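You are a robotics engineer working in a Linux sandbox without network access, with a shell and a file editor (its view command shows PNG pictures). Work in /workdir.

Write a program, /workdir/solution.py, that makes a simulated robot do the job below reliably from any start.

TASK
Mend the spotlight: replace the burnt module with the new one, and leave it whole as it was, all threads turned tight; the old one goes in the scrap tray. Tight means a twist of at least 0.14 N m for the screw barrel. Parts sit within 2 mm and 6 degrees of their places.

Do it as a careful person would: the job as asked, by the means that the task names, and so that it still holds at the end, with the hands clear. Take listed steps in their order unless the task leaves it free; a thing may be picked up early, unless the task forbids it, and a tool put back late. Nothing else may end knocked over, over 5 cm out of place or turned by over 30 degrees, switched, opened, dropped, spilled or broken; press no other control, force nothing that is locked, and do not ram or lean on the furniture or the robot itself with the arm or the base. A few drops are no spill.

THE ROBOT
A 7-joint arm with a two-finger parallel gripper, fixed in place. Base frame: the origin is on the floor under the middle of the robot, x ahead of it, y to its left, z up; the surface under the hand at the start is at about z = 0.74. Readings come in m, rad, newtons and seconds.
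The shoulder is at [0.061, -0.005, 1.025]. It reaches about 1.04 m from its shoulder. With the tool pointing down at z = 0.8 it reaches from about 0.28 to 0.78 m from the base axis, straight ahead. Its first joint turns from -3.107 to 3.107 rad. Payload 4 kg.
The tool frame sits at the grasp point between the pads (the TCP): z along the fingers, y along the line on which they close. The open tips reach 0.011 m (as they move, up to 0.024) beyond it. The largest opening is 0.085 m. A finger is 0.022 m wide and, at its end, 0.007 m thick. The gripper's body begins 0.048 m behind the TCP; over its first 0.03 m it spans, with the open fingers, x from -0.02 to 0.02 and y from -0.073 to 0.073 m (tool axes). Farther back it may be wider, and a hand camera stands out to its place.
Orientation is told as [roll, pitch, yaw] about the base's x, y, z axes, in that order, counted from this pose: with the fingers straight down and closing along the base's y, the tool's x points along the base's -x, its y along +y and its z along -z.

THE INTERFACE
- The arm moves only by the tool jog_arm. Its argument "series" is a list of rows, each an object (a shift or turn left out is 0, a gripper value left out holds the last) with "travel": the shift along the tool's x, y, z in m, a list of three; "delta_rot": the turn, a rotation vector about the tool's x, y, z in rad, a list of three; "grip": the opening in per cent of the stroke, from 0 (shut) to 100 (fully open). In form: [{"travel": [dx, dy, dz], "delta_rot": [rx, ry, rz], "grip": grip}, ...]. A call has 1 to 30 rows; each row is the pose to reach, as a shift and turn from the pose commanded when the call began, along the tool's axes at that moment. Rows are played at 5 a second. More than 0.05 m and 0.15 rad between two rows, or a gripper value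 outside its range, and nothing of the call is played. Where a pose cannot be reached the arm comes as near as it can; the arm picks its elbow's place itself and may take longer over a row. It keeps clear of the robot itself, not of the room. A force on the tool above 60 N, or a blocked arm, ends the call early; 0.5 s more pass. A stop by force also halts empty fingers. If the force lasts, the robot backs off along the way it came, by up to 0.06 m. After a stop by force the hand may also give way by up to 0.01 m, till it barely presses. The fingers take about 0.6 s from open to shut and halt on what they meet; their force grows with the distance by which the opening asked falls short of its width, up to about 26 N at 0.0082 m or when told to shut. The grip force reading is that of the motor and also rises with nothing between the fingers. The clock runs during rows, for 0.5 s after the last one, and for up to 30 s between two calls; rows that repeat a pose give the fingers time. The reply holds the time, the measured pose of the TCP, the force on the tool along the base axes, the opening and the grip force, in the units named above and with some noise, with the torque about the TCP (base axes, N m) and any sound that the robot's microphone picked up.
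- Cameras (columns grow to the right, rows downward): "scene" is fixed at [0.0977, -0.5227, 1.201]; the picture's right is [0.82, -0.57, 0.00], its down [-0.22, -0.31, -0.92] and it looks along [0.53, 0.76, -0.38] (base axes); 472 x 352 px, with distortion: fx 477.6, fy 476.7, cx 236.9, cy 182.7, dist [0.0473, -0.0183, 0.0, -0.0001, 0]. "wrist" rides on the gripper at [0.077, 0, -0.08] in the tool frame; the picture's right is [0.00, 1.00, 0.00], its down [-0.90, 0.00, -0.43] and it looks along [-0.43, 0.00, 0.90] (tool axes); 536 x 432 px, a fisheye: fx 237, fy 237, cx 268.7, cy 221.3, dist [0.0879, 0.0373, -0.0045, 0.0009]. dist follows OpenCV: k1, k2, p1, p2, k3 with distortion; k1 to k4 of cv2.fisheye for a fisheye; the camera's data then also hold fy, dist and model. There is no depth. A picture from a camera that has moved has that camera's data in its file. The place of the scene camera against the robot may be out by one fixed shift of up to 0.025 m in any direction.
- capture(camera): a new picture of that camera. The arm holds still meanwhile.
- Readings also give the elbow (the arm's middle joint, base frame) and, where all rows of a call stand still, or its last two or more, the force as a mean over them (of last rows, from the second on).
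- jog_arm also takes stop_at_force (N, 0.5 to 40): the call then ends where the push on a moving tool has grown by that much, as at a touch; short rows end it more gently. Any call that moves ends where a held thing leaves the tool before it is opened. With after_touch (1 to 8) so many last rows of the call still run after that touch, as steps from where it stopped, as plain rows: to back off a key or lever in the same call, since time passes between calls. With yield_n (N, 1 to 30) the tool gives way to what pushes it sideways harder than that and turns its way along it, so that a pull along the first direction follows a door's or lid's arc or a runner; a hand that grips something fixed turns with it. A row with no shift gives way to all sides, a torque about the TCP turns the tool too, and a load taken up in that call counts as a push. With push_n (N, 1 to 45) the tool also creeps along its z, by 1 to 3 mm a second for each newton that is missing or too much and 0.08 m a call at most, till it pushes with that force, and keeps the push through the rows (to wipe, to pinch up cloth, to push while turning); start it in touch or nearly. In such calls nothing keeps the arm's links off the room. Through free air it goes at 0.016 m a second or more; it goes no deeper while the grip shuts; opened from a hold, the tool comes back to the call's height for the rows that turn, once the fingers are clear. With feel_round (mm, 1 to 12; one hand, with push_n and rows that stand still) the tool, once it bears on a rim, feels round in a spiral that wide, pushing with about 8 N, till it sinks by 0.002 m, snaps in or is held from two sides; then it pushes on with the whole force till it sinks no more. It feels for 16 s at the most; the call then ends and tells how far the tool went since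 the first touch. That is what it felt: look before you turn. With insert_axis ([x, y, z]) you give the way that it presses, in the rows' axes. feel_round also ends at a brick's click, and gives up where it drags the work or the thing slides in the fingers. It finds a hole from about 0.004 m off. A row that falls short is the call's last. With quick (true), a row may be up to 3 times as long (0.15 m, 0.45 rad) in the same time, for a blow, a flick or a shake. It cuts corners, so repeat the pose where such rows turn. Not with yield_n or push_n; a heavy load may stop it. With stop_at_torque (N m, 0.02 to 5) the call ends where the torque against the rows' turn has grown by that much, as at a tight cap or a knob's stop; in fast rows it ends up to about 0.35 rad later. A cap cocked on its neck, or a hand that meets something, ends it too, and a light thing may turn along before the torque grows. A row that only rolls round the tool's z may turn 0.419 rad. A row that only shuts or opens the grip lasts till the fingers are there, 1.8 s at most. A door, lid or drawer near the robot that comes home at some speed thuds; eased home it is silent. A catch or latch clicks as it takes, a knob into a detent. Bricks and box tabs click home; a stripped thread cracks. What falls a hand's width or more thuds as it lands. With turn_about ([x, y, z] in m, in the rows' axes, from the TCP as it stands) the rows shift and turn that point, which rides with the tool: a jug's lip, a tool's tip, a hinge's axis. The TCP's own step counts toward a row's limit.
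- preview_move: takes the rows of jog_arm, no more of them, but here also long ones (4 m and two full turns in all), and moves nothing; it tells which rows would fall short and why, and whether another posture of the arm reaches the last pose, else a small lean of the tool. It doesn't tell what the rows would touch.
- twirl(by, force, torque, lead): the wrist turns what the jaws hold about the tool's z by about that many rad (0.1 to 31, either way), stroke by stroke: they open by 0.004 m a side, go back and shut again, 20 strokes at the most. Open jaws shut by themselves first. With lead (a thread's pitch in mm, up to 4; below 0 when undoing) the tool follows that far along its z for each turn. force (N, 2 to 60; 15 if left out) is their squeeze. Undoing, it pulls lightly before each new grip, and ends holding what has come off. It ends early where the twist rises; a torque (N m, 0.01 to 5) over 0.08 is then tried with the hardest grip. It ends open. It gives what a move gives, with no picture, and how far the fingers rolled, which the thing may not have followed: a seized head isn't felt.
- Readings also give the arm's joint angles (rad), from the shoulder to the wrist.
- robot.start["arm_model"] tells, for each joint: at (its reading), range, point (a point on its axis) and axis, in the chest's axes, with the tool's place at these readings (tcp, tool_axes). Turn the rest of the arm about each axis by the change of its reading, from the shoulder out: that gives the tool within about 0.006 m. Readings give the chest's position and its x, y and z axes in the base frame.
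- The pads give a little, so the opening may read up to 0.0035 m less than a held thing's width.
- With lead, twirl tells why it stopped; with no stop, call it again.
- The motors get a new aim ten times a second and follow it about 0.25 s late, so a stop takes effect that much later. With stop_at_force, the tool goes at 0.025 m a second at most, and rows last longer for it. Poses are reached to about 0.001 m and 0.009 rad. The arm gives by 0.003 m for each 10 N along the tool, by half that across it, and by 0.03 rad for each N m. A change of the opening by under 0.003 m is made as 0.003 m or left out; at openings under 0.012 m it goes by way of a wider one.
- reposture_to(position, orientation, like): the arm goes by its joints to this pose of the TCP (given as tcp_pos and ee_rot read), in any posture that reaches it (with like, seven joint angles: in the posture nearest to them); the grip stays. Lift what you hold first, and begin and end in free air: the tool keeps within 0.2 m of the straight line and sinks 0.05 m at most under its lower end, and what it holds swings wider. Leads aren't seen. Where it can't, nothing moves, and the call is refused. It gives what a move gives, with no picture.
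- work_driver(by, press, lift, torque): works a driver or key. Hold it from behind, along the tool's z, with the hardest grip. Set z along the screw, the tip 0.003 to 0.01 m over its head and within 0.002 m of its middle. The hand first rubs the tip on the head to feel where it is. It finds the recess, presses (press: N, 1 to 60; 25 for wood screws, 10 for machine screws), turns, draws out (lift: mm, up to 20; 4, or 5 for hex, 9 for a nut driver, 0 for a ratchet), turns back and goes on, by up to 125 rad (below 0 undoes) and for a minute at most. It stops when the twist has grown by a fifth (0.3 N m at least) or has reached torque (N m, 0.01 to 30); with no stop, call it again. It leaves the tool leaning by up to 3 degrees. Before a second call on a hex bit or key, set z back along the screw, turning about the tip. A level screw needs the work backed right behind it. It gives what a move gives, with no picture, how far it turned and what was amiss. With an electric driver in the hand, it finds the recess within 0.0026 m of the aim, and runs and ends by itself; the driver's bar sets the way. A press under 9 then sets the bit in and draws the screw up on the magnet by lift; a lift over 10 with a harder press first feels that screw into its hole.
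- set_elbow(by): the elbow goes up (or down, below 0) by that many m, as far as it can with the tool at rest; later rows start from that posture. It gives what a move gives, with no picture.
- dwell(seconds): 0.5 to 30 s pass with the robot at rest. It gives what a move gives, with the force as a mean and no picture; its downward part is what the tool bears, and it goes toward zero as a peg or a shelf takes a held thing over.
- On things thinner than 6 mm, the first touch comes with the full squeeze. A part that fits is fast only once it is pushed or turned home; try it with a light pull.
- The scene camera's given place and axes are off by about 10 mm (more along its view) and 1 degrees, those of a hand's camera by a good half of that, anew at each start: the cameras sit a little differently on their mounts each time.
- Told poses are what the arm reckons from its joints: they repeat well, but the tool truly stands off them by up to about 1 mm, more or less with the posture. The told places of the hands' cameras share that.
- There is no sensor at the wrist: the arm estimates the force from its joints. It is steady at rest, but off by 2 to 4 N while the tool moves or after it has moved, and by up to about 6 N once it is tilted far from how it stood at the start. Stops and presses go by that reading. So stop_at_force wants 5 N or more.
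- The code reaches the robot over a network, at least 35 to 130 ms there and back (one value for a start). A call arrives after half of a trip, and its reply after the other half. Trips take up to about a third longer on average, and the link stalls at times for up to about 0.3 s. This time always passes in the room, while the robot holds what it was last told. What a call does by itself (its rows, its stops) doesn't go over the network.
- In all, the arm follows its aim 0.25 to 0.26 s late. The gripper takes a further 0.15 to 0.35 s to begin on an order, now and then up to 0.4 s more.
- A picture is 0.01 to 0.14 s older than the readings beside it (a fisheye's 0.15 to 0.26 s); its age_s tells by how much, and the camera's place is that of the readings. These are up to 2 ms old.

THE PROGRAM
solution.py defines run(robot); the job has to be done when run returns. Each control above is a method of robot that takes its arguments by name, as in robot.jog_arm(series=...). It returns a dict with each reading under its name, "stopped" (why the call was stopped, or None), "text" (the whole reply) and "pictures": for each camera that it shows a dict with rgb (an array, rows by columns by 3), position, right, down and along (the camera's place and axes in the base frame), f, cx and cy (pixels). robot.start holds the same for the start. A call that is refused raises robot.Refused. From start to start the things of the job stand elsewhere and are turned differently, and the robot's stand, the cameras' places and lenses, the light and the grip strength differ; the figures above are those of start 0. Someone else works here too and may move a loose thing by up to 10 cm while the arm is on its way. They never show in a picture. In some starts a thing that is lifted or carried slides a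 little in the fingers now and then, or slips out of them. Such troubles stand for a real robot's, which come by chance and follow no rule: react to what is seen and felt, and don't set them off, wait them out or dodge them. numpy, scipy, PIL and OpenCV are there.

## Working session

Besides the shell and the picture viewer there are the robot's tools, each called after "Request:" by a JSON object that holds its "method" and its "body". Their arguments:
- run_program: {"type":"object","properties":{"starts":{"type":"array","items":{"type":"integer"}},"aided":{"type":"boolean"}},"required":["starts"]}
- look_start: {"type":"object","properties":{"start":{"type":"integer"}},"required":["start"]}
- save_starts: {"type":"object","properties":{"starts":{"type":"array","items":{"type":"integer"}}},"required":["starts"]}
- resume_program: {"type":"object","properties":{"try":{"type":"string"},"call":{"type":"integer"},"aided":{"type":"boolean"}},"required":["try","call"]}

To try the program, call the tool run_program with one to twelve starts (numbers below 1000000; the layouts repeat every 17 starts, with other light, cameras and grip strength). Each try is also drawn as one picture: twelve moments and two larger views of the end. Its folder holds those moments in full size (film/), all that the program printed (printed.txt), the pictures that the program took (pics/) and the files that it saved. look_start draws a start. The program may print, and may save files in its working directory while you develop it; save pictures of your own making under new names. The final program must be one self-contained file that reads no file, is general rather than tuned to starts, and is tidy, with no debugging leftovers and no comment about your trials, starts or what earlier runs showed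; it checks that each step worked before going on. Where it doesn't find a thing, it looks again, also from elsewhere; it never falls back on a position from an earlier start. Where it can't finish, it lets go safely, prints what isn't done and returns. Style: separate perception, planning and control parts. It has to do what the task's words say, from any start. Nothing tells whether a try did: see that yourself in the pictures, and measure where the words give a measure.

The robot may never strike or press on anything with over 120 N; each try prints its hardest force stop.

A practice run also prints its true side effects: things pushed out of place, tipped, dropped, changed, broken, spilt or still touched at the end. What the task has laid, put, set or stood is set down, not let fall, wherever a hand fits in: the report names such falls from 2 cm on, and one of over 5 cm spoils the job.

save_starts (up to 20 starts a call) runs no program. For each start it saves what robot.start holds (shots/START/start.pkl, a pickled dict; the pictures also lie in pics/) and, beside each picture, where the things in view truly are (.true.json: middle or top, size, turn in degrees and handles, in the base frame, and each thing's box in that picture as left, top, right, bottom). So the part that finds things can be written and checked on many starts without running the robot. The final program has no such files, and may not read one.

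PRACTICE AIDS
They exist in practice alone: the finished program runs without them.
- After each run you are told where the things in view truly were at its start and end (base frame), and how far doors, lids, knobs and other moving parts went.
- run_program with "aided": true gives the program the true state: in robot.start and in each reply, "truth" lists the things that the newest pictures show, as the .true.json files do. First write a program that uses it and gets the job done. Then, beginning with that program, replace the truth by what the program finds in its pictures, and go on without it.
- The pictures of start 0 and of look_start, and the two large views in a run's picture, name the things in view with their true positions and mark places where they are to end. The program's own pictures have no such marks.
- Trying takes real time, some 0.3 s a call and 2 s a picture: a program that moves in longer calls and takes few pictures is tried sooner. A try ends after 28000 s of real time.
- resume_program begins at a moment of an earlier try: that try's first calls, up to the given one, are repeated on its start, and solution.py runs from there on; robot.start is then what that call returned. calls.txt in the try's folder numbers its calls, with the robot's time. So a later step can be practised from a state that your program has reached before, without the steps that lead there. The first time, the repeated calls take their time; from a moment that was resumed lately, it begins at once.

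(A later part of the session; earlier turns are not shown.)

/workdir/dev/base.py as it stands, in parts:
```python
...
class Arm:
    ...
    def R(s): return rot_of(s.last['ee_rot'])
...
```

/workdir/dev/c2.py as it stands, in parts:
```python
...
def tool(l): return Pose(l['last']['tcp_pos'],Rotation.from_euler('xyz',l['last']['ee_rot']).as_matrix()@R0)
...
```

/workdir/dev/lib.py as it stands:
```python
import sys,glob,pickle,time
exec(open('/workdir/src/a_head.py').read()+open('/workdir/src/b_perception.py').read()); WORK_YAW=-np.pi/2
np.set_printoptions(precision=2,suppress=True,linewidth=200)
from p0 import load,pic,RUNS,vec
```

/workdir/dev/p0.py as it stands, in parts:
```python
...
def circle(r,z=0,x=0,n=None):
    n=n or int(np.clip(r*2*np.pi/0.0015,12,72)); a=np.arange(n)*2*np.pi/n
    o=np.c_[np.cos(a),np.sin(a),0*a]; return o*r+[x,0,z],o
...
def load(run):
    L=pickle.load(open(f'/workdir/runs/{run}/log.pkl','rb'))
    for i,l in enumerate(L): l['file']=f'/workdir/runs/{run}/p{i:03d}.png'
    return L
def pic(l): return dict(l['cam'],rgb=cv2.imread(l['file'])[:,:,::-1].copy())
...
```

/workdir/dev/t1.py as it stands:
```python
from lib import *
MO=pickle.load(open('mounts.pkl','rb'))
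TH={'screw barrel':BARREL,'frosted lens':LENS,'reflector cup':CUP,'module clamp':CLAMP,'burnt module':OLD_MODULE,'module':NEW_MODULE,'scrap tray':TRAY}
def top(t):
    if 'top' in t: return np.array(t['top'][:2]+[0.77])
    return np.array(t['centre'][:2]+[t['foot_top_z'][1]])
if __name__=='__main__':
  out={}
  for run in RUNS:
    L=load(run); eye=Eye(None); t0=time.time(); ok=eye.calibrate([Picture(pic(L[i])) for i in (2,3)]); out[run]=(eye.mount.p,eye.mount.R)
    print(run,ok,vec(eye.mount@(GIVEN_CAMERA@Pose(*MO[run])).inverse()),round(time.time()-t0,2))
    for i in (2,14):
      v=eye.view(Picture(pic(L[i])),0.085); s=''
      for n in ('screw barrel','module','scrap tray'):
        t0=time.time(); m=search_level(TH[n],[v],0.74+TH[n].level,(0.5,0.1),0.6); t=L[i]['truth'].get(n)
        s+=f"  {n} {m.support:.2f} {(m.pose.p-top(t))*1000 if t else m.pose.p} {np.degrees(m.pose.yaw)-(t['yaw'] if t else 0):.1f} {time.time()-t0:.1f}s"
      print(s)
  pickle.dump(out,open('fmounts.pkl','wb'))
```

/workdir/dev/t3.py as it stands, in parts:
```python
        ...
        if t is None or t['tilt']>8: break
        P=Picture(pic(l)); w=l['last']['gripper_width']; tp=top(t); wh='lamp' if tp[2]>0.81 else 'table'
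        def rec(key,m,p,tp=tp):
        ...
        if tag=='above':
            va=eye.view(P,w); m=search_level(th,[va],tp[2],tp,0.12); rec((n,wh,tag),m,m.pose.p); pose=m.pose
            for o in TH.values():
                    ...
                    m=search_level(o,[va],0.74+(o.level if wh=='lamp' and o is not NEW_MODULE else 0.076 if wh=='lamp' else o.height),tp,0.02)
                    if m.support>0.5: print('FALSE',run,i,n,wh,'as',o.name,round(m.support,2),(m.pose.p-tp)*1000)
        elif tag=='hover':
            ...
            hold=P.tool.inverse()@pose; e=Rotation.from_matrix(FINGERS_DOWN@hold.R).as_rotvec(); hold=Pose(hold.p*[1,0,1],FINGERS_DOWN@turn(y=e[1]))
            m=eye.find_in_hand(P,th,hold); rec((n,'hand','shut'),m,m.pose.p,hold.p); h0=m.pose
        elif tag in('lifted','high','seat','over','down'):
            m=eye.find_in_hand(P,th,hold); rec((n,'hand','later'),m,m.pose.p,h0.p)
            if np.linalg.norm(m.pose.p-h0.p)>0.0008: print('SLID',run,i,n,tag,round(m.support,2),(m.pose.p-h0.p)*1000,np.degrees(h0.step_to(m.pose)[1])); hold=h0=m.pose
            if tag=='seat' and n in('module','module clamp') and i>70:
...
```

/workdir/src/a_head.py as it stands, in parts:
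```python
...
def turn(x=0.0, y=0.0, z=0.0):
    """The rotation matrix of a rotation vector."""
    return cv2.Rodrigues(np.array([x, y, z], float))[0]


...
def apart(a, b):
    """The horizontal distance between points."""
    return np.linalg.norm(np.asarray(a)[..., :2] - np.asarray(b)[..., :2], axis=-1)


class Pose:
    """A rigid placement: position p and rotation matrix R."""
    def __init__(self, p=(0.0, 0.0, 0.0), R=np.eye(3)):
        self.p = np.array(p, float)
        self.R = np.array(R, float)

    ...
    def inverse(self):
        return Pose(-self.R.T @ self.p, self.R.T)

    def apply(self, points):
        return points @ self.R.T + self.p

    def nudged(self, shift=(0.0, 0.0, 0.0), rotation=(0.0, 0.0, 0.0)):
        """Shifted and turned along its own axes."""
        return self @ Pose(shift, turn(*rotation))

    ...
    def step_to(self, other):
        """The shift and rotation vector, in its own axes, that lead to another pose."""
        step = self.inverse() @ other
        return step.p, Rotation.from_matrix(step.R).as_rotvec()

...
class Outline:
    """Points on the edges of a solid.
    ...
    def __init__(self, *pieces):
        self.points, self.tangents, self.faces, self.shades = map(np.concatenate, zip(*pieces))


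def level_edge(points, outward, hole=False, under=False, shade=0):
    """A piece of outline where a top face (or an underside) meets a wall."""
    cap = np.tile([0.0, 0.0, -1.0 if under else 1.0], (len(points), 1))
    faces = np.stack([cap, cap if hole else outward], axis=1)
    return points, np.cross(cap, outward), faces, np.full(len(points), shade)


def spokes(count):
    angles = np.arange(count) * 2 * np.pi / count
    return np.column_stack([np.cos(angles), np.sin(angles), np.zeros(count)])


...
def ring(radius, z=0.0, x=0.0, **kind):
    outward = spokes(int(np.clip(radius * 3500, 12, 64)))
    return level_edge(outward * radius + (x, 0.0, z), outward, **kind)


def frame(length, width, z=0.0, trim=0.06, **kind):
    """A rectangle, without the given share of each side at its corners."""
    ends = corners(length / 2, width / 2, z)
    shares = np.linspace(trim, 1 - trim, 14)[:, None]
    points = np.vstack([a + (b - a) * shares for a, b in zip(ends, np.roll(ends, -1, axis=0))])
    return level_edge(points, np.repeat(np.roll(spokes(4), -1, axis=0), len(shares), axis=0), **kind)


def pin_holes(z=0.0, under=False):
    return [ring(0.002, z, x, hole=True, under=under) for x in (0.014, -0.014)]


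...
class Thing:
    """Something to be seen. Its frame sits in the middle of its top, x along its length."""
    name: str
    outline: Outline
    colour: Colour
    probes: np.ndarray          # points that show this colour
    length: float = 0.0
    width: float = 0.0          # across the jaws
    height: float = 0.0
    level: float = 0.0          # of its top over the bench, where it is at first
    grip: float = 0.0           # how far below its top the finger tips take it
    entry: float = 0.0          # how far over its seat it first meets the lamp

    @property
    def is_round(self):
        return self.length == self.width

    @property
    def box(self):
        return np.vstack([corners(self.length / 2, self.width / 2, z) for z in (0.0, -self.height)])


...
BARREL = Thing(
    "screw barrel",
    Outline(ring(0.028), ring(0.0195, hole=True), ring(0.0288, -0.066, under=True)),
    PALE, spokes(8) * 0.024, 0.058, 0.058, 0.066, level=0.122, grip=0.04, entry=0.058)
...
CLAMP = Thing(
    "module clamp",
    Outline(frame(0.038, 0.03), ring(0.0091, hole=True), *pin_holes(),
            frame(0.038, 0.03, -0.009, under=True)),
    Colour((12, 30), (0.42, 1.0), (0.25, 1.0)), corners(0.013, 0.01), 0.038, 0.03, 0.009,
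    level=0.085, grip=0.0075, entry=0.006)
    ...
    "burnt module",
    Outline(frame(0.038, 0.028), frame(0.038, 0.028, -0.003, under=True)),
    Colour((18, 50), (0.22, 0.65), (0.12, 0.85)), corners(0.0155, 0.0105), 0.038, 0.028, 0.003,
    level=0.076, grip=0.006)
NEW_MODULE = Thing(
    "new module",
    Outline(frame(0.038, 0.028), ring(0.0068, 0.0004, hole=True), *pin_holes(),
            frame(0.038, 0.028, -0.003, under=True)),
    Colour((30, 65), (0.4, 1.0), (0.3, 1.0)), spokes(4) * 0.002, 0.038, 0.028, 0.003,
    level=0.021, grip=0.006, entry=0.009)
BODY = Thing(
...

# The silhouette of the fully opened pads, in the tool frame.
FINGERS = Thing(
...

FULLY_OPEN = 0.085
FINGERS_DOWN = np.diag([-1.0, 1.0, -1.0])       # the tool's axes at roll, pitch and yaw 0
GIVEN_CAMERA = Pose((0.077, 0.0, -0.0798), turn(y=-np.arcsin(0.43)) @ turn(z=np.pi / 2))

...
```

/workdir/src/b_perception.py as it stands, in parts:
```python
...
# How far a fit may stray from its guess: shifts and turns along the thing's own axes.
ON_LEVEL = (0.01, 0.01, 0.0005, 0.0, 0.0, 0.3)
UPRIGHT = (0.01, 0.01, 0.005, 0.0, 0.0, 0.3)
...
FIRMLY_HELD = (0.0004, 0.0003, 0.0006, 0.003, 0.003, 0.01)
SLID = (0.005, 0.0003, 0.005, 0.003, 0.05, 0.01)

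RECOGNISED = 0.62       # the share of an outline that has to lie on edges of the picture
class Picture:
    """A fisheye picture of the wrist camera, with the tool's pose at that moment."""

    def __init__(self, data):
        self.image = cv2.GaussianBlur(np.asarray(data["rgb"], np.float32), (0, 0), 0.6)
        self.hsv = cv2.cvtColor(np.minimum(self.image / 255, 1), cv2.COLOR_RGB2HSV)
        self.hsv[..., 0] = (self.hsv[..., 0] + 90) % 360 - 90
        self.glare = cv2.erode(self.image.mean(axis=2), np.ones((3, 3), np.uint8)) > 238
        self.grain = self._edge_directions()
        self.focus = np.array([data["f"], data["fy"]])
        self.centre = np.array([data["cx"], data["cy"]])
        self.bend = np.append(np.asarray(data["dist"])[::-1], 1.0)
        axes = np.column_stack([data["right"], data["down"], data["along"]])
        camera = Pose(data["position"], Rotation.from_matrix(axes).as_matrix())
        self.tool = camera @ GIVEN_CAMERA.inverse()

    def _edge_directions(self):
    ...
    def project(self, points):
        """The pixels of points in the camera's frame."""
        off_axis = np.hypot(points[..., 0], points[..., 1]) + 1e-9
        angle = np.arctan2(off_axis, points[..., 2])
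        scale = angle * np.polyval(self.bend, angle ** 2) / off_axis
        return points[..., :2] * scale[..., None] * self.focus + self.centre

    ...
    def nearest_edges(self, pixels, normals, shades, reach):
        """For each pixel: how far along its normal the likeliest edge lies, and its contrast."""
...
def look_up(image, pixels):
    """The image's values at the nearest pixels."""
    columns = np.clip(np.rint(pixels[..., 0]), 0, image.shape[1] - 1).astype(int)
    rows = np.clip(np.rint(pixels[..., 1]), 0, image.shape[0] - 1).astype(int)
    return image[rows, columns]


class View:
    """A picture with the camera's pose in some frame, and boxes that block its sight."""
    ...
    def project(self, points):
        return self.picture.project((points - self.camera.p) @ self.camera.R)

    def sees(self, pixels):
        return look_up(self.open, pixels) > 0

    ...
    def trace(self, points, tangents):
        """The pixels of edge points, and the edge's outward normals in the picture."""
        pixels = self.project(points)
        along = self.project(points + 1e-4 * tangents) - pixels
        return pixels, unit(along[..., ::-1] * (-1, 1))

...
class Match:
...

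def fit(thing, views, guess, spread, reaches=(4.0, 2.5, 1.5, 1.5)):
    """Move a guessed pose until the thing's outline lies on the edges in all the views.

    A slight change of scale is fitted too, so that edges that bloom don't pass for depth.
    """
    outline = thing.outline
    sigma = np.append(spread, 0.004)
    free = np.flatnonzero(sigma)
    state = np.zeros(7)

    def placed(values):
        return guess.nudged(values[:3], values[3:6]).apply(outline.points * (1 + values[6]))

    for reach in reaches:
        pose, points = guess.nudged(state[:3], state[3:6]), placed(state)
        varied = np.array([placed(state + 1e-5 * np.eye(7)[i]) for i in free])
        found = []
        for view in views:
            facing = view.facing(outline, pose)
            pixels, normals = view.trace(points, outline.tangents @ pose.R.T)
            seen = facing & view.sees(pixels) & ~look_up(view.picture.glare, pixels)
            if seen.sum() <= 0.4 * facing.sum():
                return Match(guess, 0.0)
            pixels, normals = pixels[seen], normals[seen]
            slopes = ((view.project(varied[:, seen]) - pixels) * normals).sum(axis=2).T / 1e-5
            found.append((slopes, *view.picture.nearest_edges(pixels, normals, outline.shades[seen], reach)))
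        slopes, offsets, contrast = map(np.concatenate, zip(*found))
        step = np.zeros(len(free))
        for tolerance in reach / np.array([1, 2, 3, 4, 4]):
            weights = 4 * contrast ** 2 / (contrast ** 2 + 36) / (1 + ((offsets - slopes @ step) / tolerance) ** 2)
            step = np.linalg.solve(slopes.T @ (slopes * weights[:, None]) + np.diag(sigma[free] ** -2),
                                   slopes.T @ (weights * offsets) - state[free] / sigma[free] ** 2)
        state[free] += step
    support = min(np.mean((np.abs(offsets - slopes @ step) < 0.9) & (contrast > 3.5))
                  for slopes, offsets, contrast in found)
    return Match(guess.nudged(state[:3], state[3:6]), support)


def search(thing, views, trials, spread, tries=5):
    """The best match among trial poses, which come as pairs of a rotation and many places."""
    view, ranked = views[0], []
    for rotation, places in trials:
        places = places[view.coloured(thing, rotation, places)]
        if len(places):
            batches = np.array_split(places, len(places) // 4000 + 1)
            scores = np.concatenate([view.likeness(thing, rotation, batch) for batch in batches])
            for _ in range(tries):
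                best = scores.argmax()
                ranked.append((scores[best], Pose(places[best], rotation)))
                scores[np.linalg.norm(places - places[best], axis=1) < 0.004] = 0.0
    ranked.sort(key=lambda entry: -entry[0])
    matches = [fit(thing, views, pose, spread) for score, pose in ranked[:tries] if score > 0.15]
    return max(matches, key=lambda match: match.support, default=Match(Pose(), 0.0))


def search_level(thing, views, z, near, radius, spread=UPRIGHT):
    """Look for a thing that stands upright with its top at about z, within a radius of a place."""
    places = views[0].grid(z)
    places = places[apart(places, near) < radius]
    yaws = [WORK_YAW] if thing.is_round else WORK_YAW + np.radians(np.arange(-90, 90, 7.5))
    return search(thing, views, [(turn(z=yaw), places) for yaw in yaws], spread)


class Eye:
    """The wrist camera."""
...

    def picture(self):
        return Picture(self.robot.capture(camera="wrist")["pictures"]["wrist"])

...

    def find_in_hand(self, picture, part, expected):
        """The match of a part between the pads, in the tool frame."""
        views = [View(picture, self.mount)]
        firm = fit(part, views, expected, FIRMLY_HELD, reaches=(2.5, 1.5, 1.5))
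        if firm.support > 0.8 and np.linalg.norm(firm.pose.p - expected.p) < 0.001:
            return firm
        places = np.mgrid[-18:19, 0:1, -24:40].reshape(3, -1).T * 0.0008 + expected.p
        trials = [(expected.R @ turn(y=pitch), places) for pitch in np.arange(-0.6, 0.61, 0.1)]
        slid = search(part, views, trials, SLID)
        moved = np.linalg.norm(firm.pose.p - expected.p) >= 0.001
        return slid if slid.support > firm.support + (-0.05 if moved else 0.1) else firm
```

View /workdir/v/a.png

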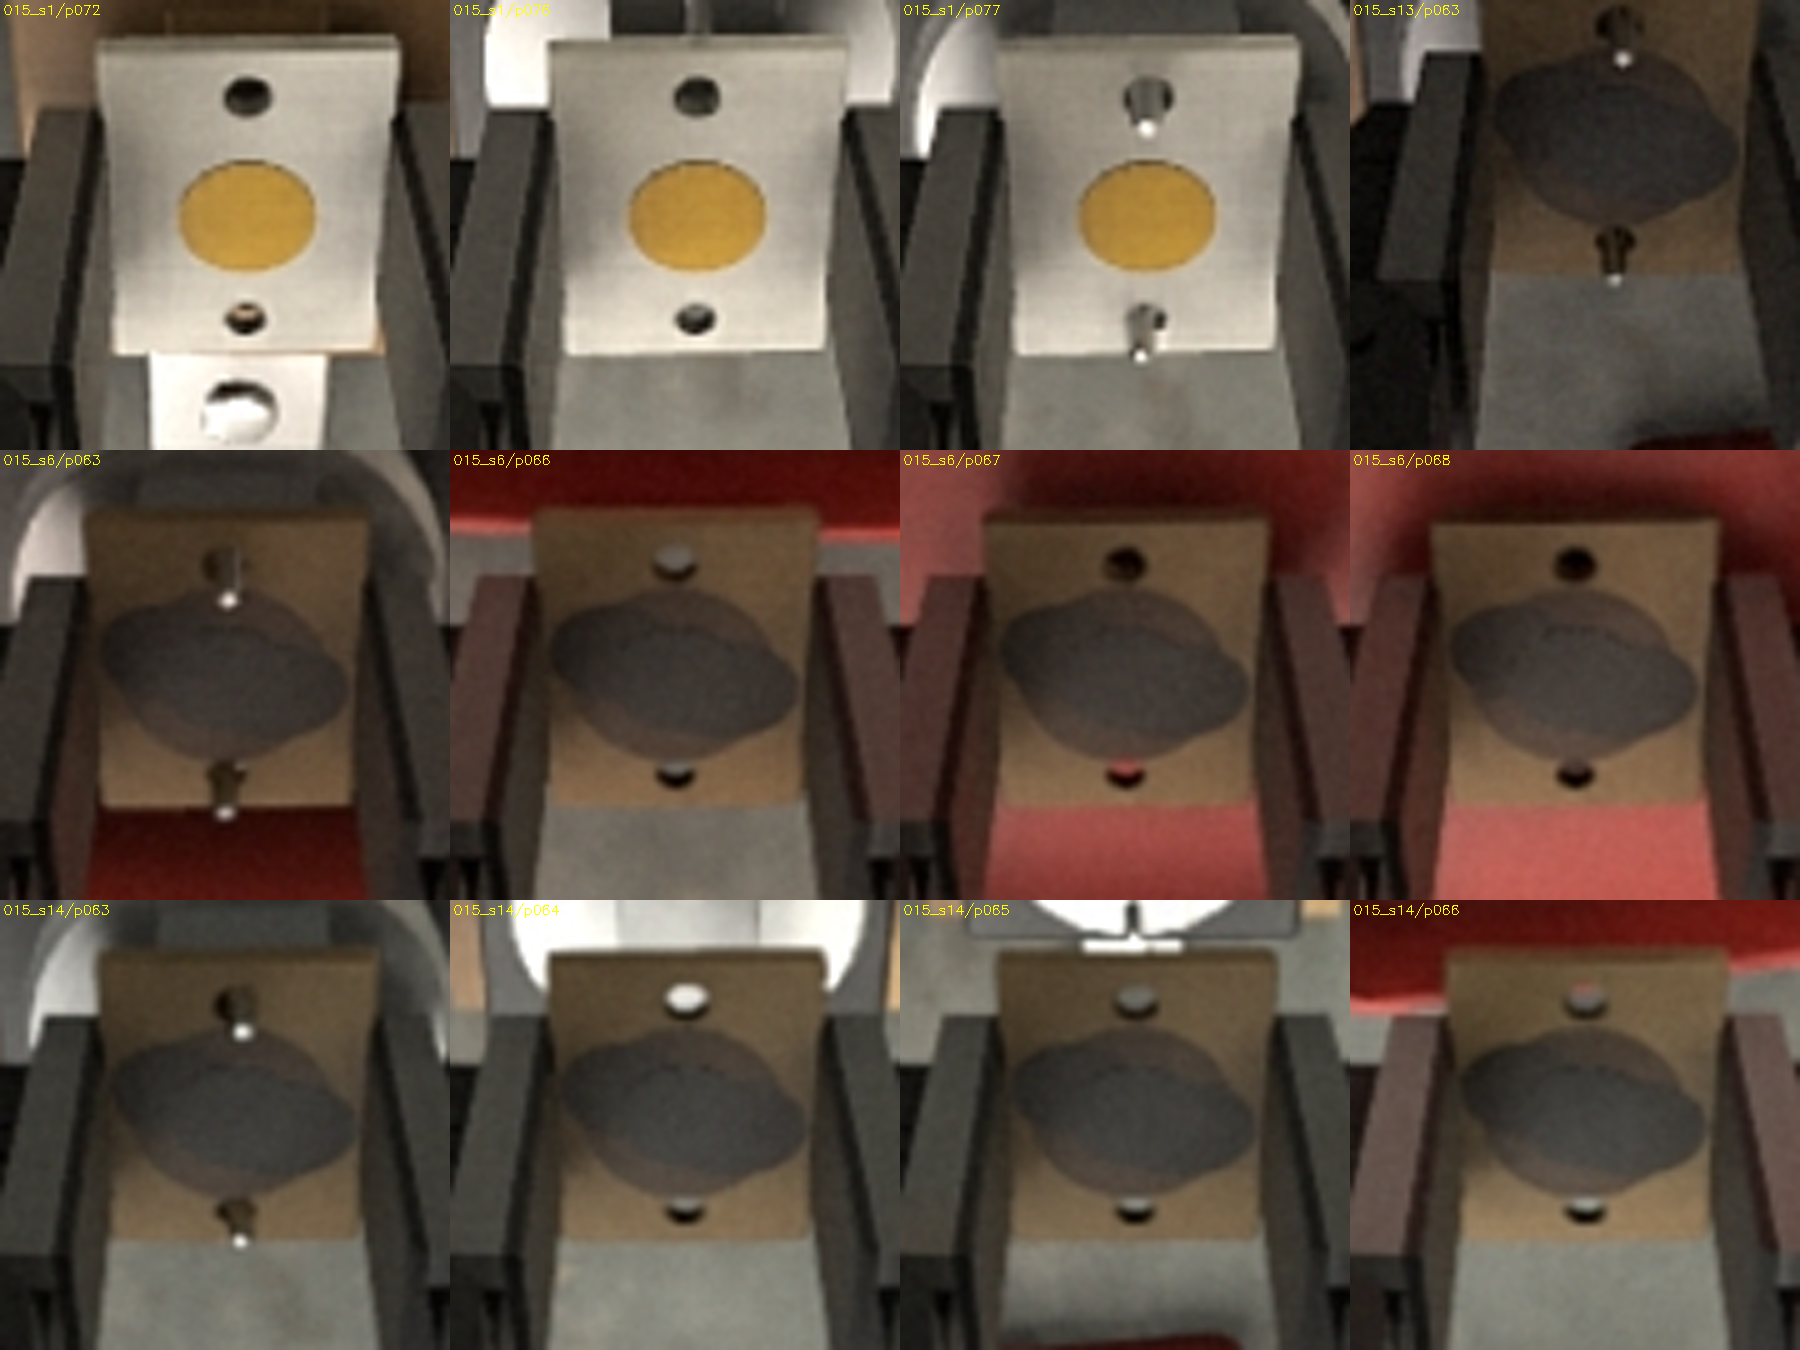

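```bash
cd /workdir && python3 - <<'EOF'
s=open('src/a_head.py').read()
old=s[s.index("def level_edge"):s.index("def spokes")]
new='''def level_edge(points, outward, hole=False, thin=False, under=False, shade=0):
    """A piece of outline where a top face (or an underside) meets a wall.

    The edge of a thin plate counts only where its wall is out of sight, for the two edges of
    that wall can't be told apart.
    """
    cap = np.tile([0.0, 0.0, -1.0 if under else 1.0], (len(points), 1))
    faces = [0.45 * cap - outward] * 2 if thin else [cap, cap if hole else outward]
    return points, np.cross(cap, outward), np.stack(faces, axis=1), np.full(len(points), shade)


'''
s=s.replace(old,new)
s=s.replace("Outline(frame(0.038, 0.028), frame(0.038, 0.028, -0.003, under=True)),","Outline(frame(0.038, 0.028, thin=True), *pin_holes()),")
s=s.replace('''Outline(frame(0.038, 0.028), ring(0.0068, 0.0004, hole=True), *pin_holes(),
            frame(0.038, 0.028, -0.003, under=True)),''','''Outline(frame(0.038, 0.028, thin=True), ring(0.0068, 0.0004, hole=True), *pin_holes()),''')
s=s.replace("level=0.021, grip=0.006","level=0.076, grip=0.006").replace("# of its top over the bench, where it is at first","# of its top over the bench, when it is in its place")
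s=s.replace("# The silhouette of the fully","STAND_LEVEL = 0.021     # the top of the new module over the bench, on its stand\nPIN_LEVEL = 0.082\nTHREAD_LENGTH = 0.0045\nTHREAD_PITCH = 0.0015\n\n# The silhouette of the fully")
s=s.replace("FULLY_OPEN = 0.085\n","FULLY_OPEN = 0.085\nWORK_YAW = -np.pi / 2                           # leaves the wrist room to roll either way\n")
open('src/a_head.py','w').write(s)

s=open('src/b_perception.py').read()
old=s[s.index("def fit("):s.index("def search(")]
new='''def fit(thing, views, guess, spread, reaches=(4.0, 2.5, 1.5, 1.5)):
    """Move a guessed pose until the thing's outline lies on the edges in all the views.

    Beside the pose, the state holds a slight change of scale, so that edges that bloom don't
    pass for depth, and a slight shift of each view but the first, for the arm's own errors.
    """
    outline = thing.outline
    sigma = np.concatenate([spread, [0.008], [0.0, 0.0], np.full(2 * len(views) - 2, 0.7)])
    state = np.zeros(len(sigma))

    def placed(values):
        return guess.nudged(values[:3], values[3:6]).apply(outline.points * (1 + values[6]))

    for reach in reaches:
        pose, points = guess.nudged(state[:3], state[3:6]), placed(state)
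        varied = np.array([placed(state[:7] + change) for change in 1e-5 * np.eye(7)])
        found = []
        for index, view in enumerate(views):
            own = slice(7 + 2 * index, 9 + 2 * index)
            facing = view.facing(outline, pose)
            pixels, normals = view.trace(points, outline.tangents @ pose.R.T)
            seen = facing & view.sees(pixels) & ~look_up(view.picture.glare, pixels)
            if seen.sum() <= 0.4 * facing.sum():
                return Match(guess, 0.0)
            pixels, normals = pixels[seen], normals[seen]
            slopes = np.zeros((len(pixels), len(state)))
            slopes[:, :7] = ((view.project(varied[:, seen]) - pixels) * normals).sum(axis=2).T / 1e-5
            slopes[:, own] = normals
            edges = view.picture.nearest_edges(pixels + state[own], normals, outline.shades[seen], reach)
            found.append((slopes * sigma, *edges))
        step = robust_step(*map(np.concatenate, zip(*found)), state / np.maximum(sigma, 1e-12), reach)
        state += step * sigma
    support = min(np.mean((np.abs(offsets - slopes @ step) < 0.9) & (contrast > 3.5))
                  for slopes, offsets, contrast in found)
    plausible = abs(state[6]) < 0.03 and np.abs(state[7:]).max() < 4.0
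    return Match(guess.nudged(state[:3], state[3:6]), support * plausible)


def robust_step(slopes, offsets, contrast, strayed, reach):
    """A least squares step, in sigmas, that heeds clear edges and ignores stray ones."""
    step = np.zeros(len(strayed))
    for tolerance in reach / np.array([1, 2, 3, 4, 4]):
        weights = 4 * contrast ** 2 / (contrast ** 2 + 36) / (1 + ((offsets - slopes @ step) / tolerance) ** 2)
        step = np.linalg.solve(slopes.T @ (slopes * weights[:, None]) + np.eye(len(step)),
                               slopes.T @ (weights * offsets) - strayed)
    return step


'''
s=s.replace(old,new)
old=s[s.index("    def find_in_hand"):]
new='''    def find_in_hand(self, picture, part, expected):
        """The match of a part between the pads, in the tool frame, and whether it has slid."""
        views = [View(picture, self.mount)]
        firm = fit(part, views, expected, FIRMLY_HELD, reaches=(2.5, 1.5, 1.5))
        in_place = np.linalg.norm(np.subtract(*views[0].project(np.array([firm.pose.p, expected.p])))) < 2.0
        if in_place and firm.support > 0.8:
            return firm, False
        places = np.mgrid[-18:19, 0:1, -24:40].reshape(3, -1).T * 0.0008 + expected.p
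        trials = [(expected.R @ turn(y=pitch), places) for pitch in np.arange(-0.6, 0.61, 0.1)]
        slid = search(part, views, trials, SLID)
        if in_place and firm.support > slid.support - 0.1:
            return firm, False
        shift, rotation = expected.step_to(slid.pose)
        if abs(shift[0]) < 0.0013 and abs(rotation[1]) < 0.04:
            straight = fit(part, views, expected.nudged((0.0, 0.0, shift[2])), SLID_STRAIGHT)
            if straight.support > slid.support - 0.07:
                return straight, True
        return slid, True


'''
s=s.replace(old,new)
s=s.replace("SLID = (0.005, 0.0003, 0.005, 0.003, 0.05, 0.01)\n","SLID_STRAIGHT = (0.0003, 0.0003, 0.005, 0.003, 0.005, 0.01)\nSLID = (0.005, 0.0003, 0.005, 0.003, 0.05, 0.01)\n")
s=s.replace("ON_LEVEL = (0.01, 0.01, 0.0005,","ON_LEVEL = (0.01, 0.01, 0.0007,")
s=s.replace("def __init__(self, data):","def __init__(self, data, tool):").replace("        self.tool = camera @ GIVEN_CAMERA.inverse()\n","        by_camera = camera @ GIVEN_CAMERA.inverse()\n        self.tool = Pose((by_camera.p + 2 * tool.p) / 3, by_camera.R)\n")
s=s.replace('''    def picture(self):
        return Picture(self.robot.capture(camera="wrist")["pictures"]["wrist"])''','''    def picture(self, tool):
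        return Picture(self.robot.capture(camera="wrist")["pictures"]["wrist"], tool)''')
open('src/b_perception.py','w').write(s)
EOF
cd dev && sed -i "s/Picture(pic(l))/Picture(pic(l),Pose(l['last']['tcp_pos']))/; s/m=eye.find_in_hand(P,th,hold); rec((n,'hand','shut')/m,sl=eye.find_in_hand(P,th,hold); sl and print('SLID at shut',run,i,n,(m.pose.p-hold.p)*1000); hold=m.pose; rec((n,'hand','shut')/; s/m=eye.find_in_hand(P,th,hold); rec((n,'hand','later')/m,sl=eye.find_in_hand(P,th,hold); rec((n,'hand','later')/; s/if np.linalg.norm(m.pose.p-h0.p)>0.0008:/if sl:/; s/tp\[2\],tp,0.12)/tp[2],tp,0.02)/; s/m.support>0.5: print('FALSE/m.support>0.58: print('FALSE/" t3.py && python3 t3.py | grep -v "tilt\|above'"
```

```text
SLID at shut 015_start1 27 screw barrel [-0.052  0.049  0.966]
SLID at shut 015_start1 63 burnt module [-1.066 -0.029  2.075]
SLID 015_start1 77 module down 0.81 [-0.07  -0.005  0.119] [-0.032 -0.155  0.127]
SLID at shut 015_start5 27 screw barrel [-0.048 -0.058  1.013]
SLID 015_start5 57 module clamp seat 0.95 [-1.326  0.008  5.238] [-0.005  1.019  0.261]
LOW 015_start5 63 ('burnt module', 'hand', 'shut') [0.742 0.    0.    0.   ]
SLID at shut 015_start6 27 screw barrel [-0.148  0.009  1.377]
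LOW 015_start6 63 ('burnt module', 'hand', 'shut') [0.742 0.    0.    0.   ]
SLID at shut 015_start7 27 screw barrel [-0.167  0.025  1.083]
LOW 015_start8 62 ('burnt module', 'lamp', 'two') [ 0.742 -0.196 -0.999 -1.855]
LOW 015_start8 63 ('burnt module', 'hand', 'shut') [0.667 0.    0.    0.   ]
SLID 015_start8 65 burnt module high 0.82 [-0.576 -0.07   1.614] [-0.005 -2.908 -0.026]
LOW 015_start8 66 ('burnt module', 'hand', 'later') [ 0.727 -0.129 -0.011 -0.029]
FALSE 015_start8 70 module table as burnt module 1.0 [-0.275 -2.163 -2.456]
SLID at shut 015_start8 81 module clamp [-0.042 -0.065 -1.979]
FALSE 015_start8 88 reflector cup table as frosted lens 0.97 [ -0.793  -3.254 -15.711]
SLID at shut 015_start8 108 screw barrel [-0.15  -0.071  1.137]
LOW 015_start9 48 ('reflector cup', 'hand', 'later') [ 0.711  0.058 -0.017 -0.057]
LOW 015_start9 63 ('burnt module', 'hand', 'shut') [0.712 0.    0.    0.   ]
LOW 015_start9 64 ('burnt module', 'hand', 'later') [ 0.727 -0.139 -0.    -0.095]
LOW 015_start9 65 ('burnt module', 'hand', 'later') [ 0.712 -0.166 -0.036 -0.087]
SLID 015_start10 28 screw barrel lifted 0.99 [-0.036 -0.277 16.245] [ 0.283  0.16  -0.003]
SLID 015_start10 30 screw barrel seat 0.99 [-1.672 -0.079  0.299] [ 0.385  5.479 -0.01 ]
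SLID at shut 015_start11 27 screw barrel [-0.145 -0.057  1.137]
LOW 015_start11 62 ('burnt module', 'lamp', 'two') [ 0.738 -0.448  0.434 -0.508]
LOW 015_start11 63 ('burnt module', 'hand', 'shut') [0.697 0.    0.    0.   ]
LOW 015_start11 64 ('burnt module', 'hand', 'later') [ 0.697 -0.054 -0.028 -0.017]
LOW 015_start11 65 ('burnt module', 'hand', 'later') [ 0.742 -0.089 -0.057 -0.04 ]
LOW 015_start11 66 ('burnt module', 'hand', 'later') [ 0.712 -0.165 -0.053 -0.091]
LOW 015_start12 63 ('burnt module', 'hand', 'shut') [0.636 0.    0.    0.   ]
LOW 015_start12 66 ('burnt module', 'hand', 'later') [ 0.727  0.063 -0.077  0.067]
SLID 015_start13 47 reflector cup high 0.82 [ 0.071 -0.019 -1.882] [ 0.021  0.102 -0.   ]
SLID 015_start13 48 reflector cup seat 0.79 [ 0.068  0.003 -1.886] [ 0.007 -0.051  0.   ]
LOW 015_start13 63 ('burnt module', 'hand', 'shut') [0.697 0.    0.    0.   ]
LOW 015_start13 64 ('burnt module', 'hand', 'later') [ 0.727 -0.099  0.03  -0.009]
LOW 015_start13 65 ('burnt module', 'hand', 'later') [ 0.727 -0.099  0.012 -0.081]
SLID 015_start13 66 burnt module seat 0.82 [-0.586  0.101  1.007] [ 0.012 -1.853  0.021]
LOW 015_start14 27 ('screw barrel', 'hand', 'shut') [0.709 0.    0.    0.   ]
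SLID 015_start14 28 screw barrel lifted 0.81 [-3.286 -0.029  1.298] [ 0.037 -0.384  0.001]
SLID 015_start14 30 screw barrel seat 0.96 [0.076 0.036 6.709] [-0.018  0.693  0.001]
SLID 015_start14 83 module clamp high 0.97 [-0.044 -0.029  3.684] [-0.006 -0.239  0.01 ]
SLID 015_start15 28 screw barrel lifted 0.78 [ 0.243 -0.14   0.789] [ 0.121 -0.577  0.004]
FALSE 015_start15 52 module clamp lamp as burnt module 0.61 [-1.159 -1.872 -0.406]
LOW 015_start15 65 ('burnt module', 'hand', 'later') [ 0.742 -0.146 -0.035  0.053]
FALSE 015_start15 79 module clamp table as burnt module 0.68 [ 0.296 -1.115 -0.678]
SLID 015_start15 86 module clamp down 0.9 [ 0.041  0.069 -3.117] [-0.074 -0.367  0.093]
('body', 'module', '') 11 sup 0.81 0.93 med [-0.11 -0.24 -0.13] sd [0.44 0.63 0.63]
('body', 'module clamp', '') 11 sup 0.8 0.9 med [-0.12 -0.3  -0.09] sd [0.4  0.66 0.65]
('burnt module', 'hand', 'later') 55 sup 0.7 0.82 med [-0.09 -0.01  0.07] sd [0.12 0.05 0.26]
('burnt module', 'hand', 'shut') 11 sup 0.64 0.74 med [0. 0. 0.] sd [0. 0. 0.]
('burnt module', 'lamp', 'two') 11 sup 0.74 0.8 med [-0.33  0.05 -0.34] sd [0.35 0.55 0.52]
('burnt module', 'table', 'left') 11 sup 0.92 0.94 med [-0.53 -0.79 -1.13] sd [0.72 0.75 0.72]
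('frosted lens', 'hand', 'later') 60 sup 0.79 0.95 med [ 0.03 -0.01  0.06] sd [0.05 0.04 0.05]
('frosted lens', 'hand', 'shut') 12 sup 0.8 0.89 med [0. 0. 0.] sd [0. 0. 0.]
('frosted lens', 'lamp', 'left') 1 sup 0.9 0.9 med [ 0.11 -1.09 -1.37] sd [0. 0. 0.]
('frosted lens', 'lamp', 'two') 11 sup 0.86 0.91 med [-0.19 -0.18 -0.04] sd [0.35 0.68 0.71]
('frosted lens', 'table', 'left') 11 sup 1.0 1.0 med [-0.14  0.12  0.01] sd [0.57 0.74 0.37]
('frosted lens', 'table', 'two') 1 sup 1.0 1.0 med [-0.11 -1.19 -1.31] sd [0. 0. 0.]
('module', 'hand', 'later') 55 sup 0.8 0.91 med [-0.08 -0.03  0.06] sd [0.05 0.02 0.07]
('module', 'hand', 'shut') 11 sup 0.85 0.92 med [0. 0. 0.] sd [0. 0. 0.]
('module', 'lamp', 'left') 11 sup 0.83 0.89 med [-0.06  0.27  0.41] sd [0.52 0.64 0.54]
('module', 'table', 'two') 11 sup 1.0 1.0 med [-0.13 -0.06 -0.49] sd [0.3  0.85 0.62]
('module clamp', 'hand', 'later') 110 sup 0.86 0.94 med [-0.06 -0.    0.06] sd [0.15 0.03 0.69]
('module clamp', 'hand', 'shut') 22 sup 0.94 0.97 med [0. 0. 0.] sd [0. 0. 0.]
('module clamp', 'lamp', 'left') 10 sup 0.94 0.95 med [ 0.04 -0.16 -0.58] sd [0.27 1.07 0.65]
('module clamp', 'lamp', 'two') 11 sup 0.92 0.94 med [-0.06  0.03 -0.14] sd [0.4  0.96 0.75]
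('module clamp', 'table', 'left') 11 sup 0.99 1.0 med [ 0.13 -0.56 -0.72] sd [0.49 0.63 0.52]
('module clamp', 'table', 'two') 11 sup 0.99 0.99 med [ 0.19 -0.28 -0.38] sd [0.63 0.67 0.91]
('reflector cup', 'hand', 'later') 60 sup 0.71 0.88 med [ 0.04  0.01 -0.05] sd [0.05 0.03 0.34]
('reflector cup', 'hand', 'shut') 12 sup 0.86 0.91 med [0. 0. 0.] sd [0. 0. 0.]
('reflector cup', 'lamp', 'left') 1 sup 0.98 0.98 med [-0.66 -1.22 -1.38] sd [0. 0. 0.]
('reflector cup', 'lamp', 'two') 11 sup 0.92 0.95 med [-0.35 -0.04 -0.12] sd [0.42 0.84 0.8 ]
('reflector cup', 'table', 'left') 11 sup 0.91 0.96 med [ 0.09 -0.11  0.08] sd [0.53 0.75 0.49]
('reflector cup', 'table', 'two') 1 sup 0.92 0.92 med [-0.51 -1.63 -1.49] sd [0. 0. 0.]
('screw barrel', 'hand', 'later') 65 sup 0.76 0.85 med [ 0.04 -0.03  0.34] sd [0.5  0.08 2.13]
('screw barrel', 'hand', 'shut') 13 sup 0.71 0.81 med [0. 0. 0.] sd [0. 0. 0.]
('screw barrel', 'lamp', 'left') 1 sup 0.91 0.91 med [-0.97 -1.75 -3.69] sd [0. 0. 0.]
('screw barrel', 'lamp', 'two') 12 sup 0.79 0.87 med [-0.12  0.03  0.58] sd [0.45 0.65 0.71]
('screw barrel', 'table', 'left') 12 sup 0.93 0.96 med [ 0.08 -0.99 -1.53] sd [0.53 0.55 0.49]
('screw barrel', 'table', 'two') 1 sup 0.87 0.87 med [-0.57 -0.9  -0.12] sd [0. 0. 0.]
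```

```bash
cd /workdir/dev && cat >> lib.py <<'EOF'
def overlay(view,thing,pose,S=4,half=80):
    c=view.project(pose.apply(np.array([0,0,-thing.height/3]))).round().astype(int); x0,y0=np.clip(c-half,0,[536-2*half,432-2*half])
    im=cv2.resize(view.picture.image[y0:y0+2*half,x0:x0+2*half,::-1].clip(0,255).astype(np.uint8),None,fx=S,fy=S,interpolation=cv2.INTER_CUBIC)
    o=thing.outline; f=view.facing(o,pose); u,n=view.trace(pose.apply(o.points[f]),o.tangents[f]@pose.R.T)
    if len(u):
      d,g=view.picture.nearest_edges(u,n,o.shades[f],1.5)
      for q,e,s,ok in zip(u,d,g,view.sees(u)): cv2.circle(im,tuple((((q-[x0,y0]+0.5)*S-0.5)*16).astype(int)),24,(255,0,0) if not ok else (0,255,0) if abs(e)<0.9 and s>3.5 else (0,0,255),-1,cv2.LINE_AA,4)
    return im
def tile(ims,cols,out='/workdir/v/a.png'):
    while len(ims)%cols: ims.append(ims[0]*0)
    cv2.imwrite(out,np.vstack([np.hstack(ims[i:i+cols]) for i in range(0,len(ims),cols)]))
EOF
cat > t6.py <<'EOF'
from t1 import *
FM=pickle.load(open('fmounts.pkl','rb'))
ims=[]
for run in ('015_start6','015_start13'):
    L=load(run); eye=Eye(None); eye.mount=Pose(*FM[run])
    V=lambda i: eye.view(Picture(pic(L[i]),Pose(L[i]['last']['tcp_pos'])),0.085)
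    t=top(L[52]['truth']['module clamp']); m=search_level(CLAMP,[V(52),V(53)],0.825,t,0.01); z=m.pose.z+0.037
    m=search_level(BARREL,[V(25)],z,t,0.01,(.01,.01,0,0,0,0)); print(z,m.support)
    ims+=[overlay(V(i),BARREL,m.pose,3,100) for i in (25,26,27)]
tile(ims,3)
EOF
python3 t6.py
```

```text
0.8618639052340835 0.9140625
0.8623385587801342 0.8984375
```

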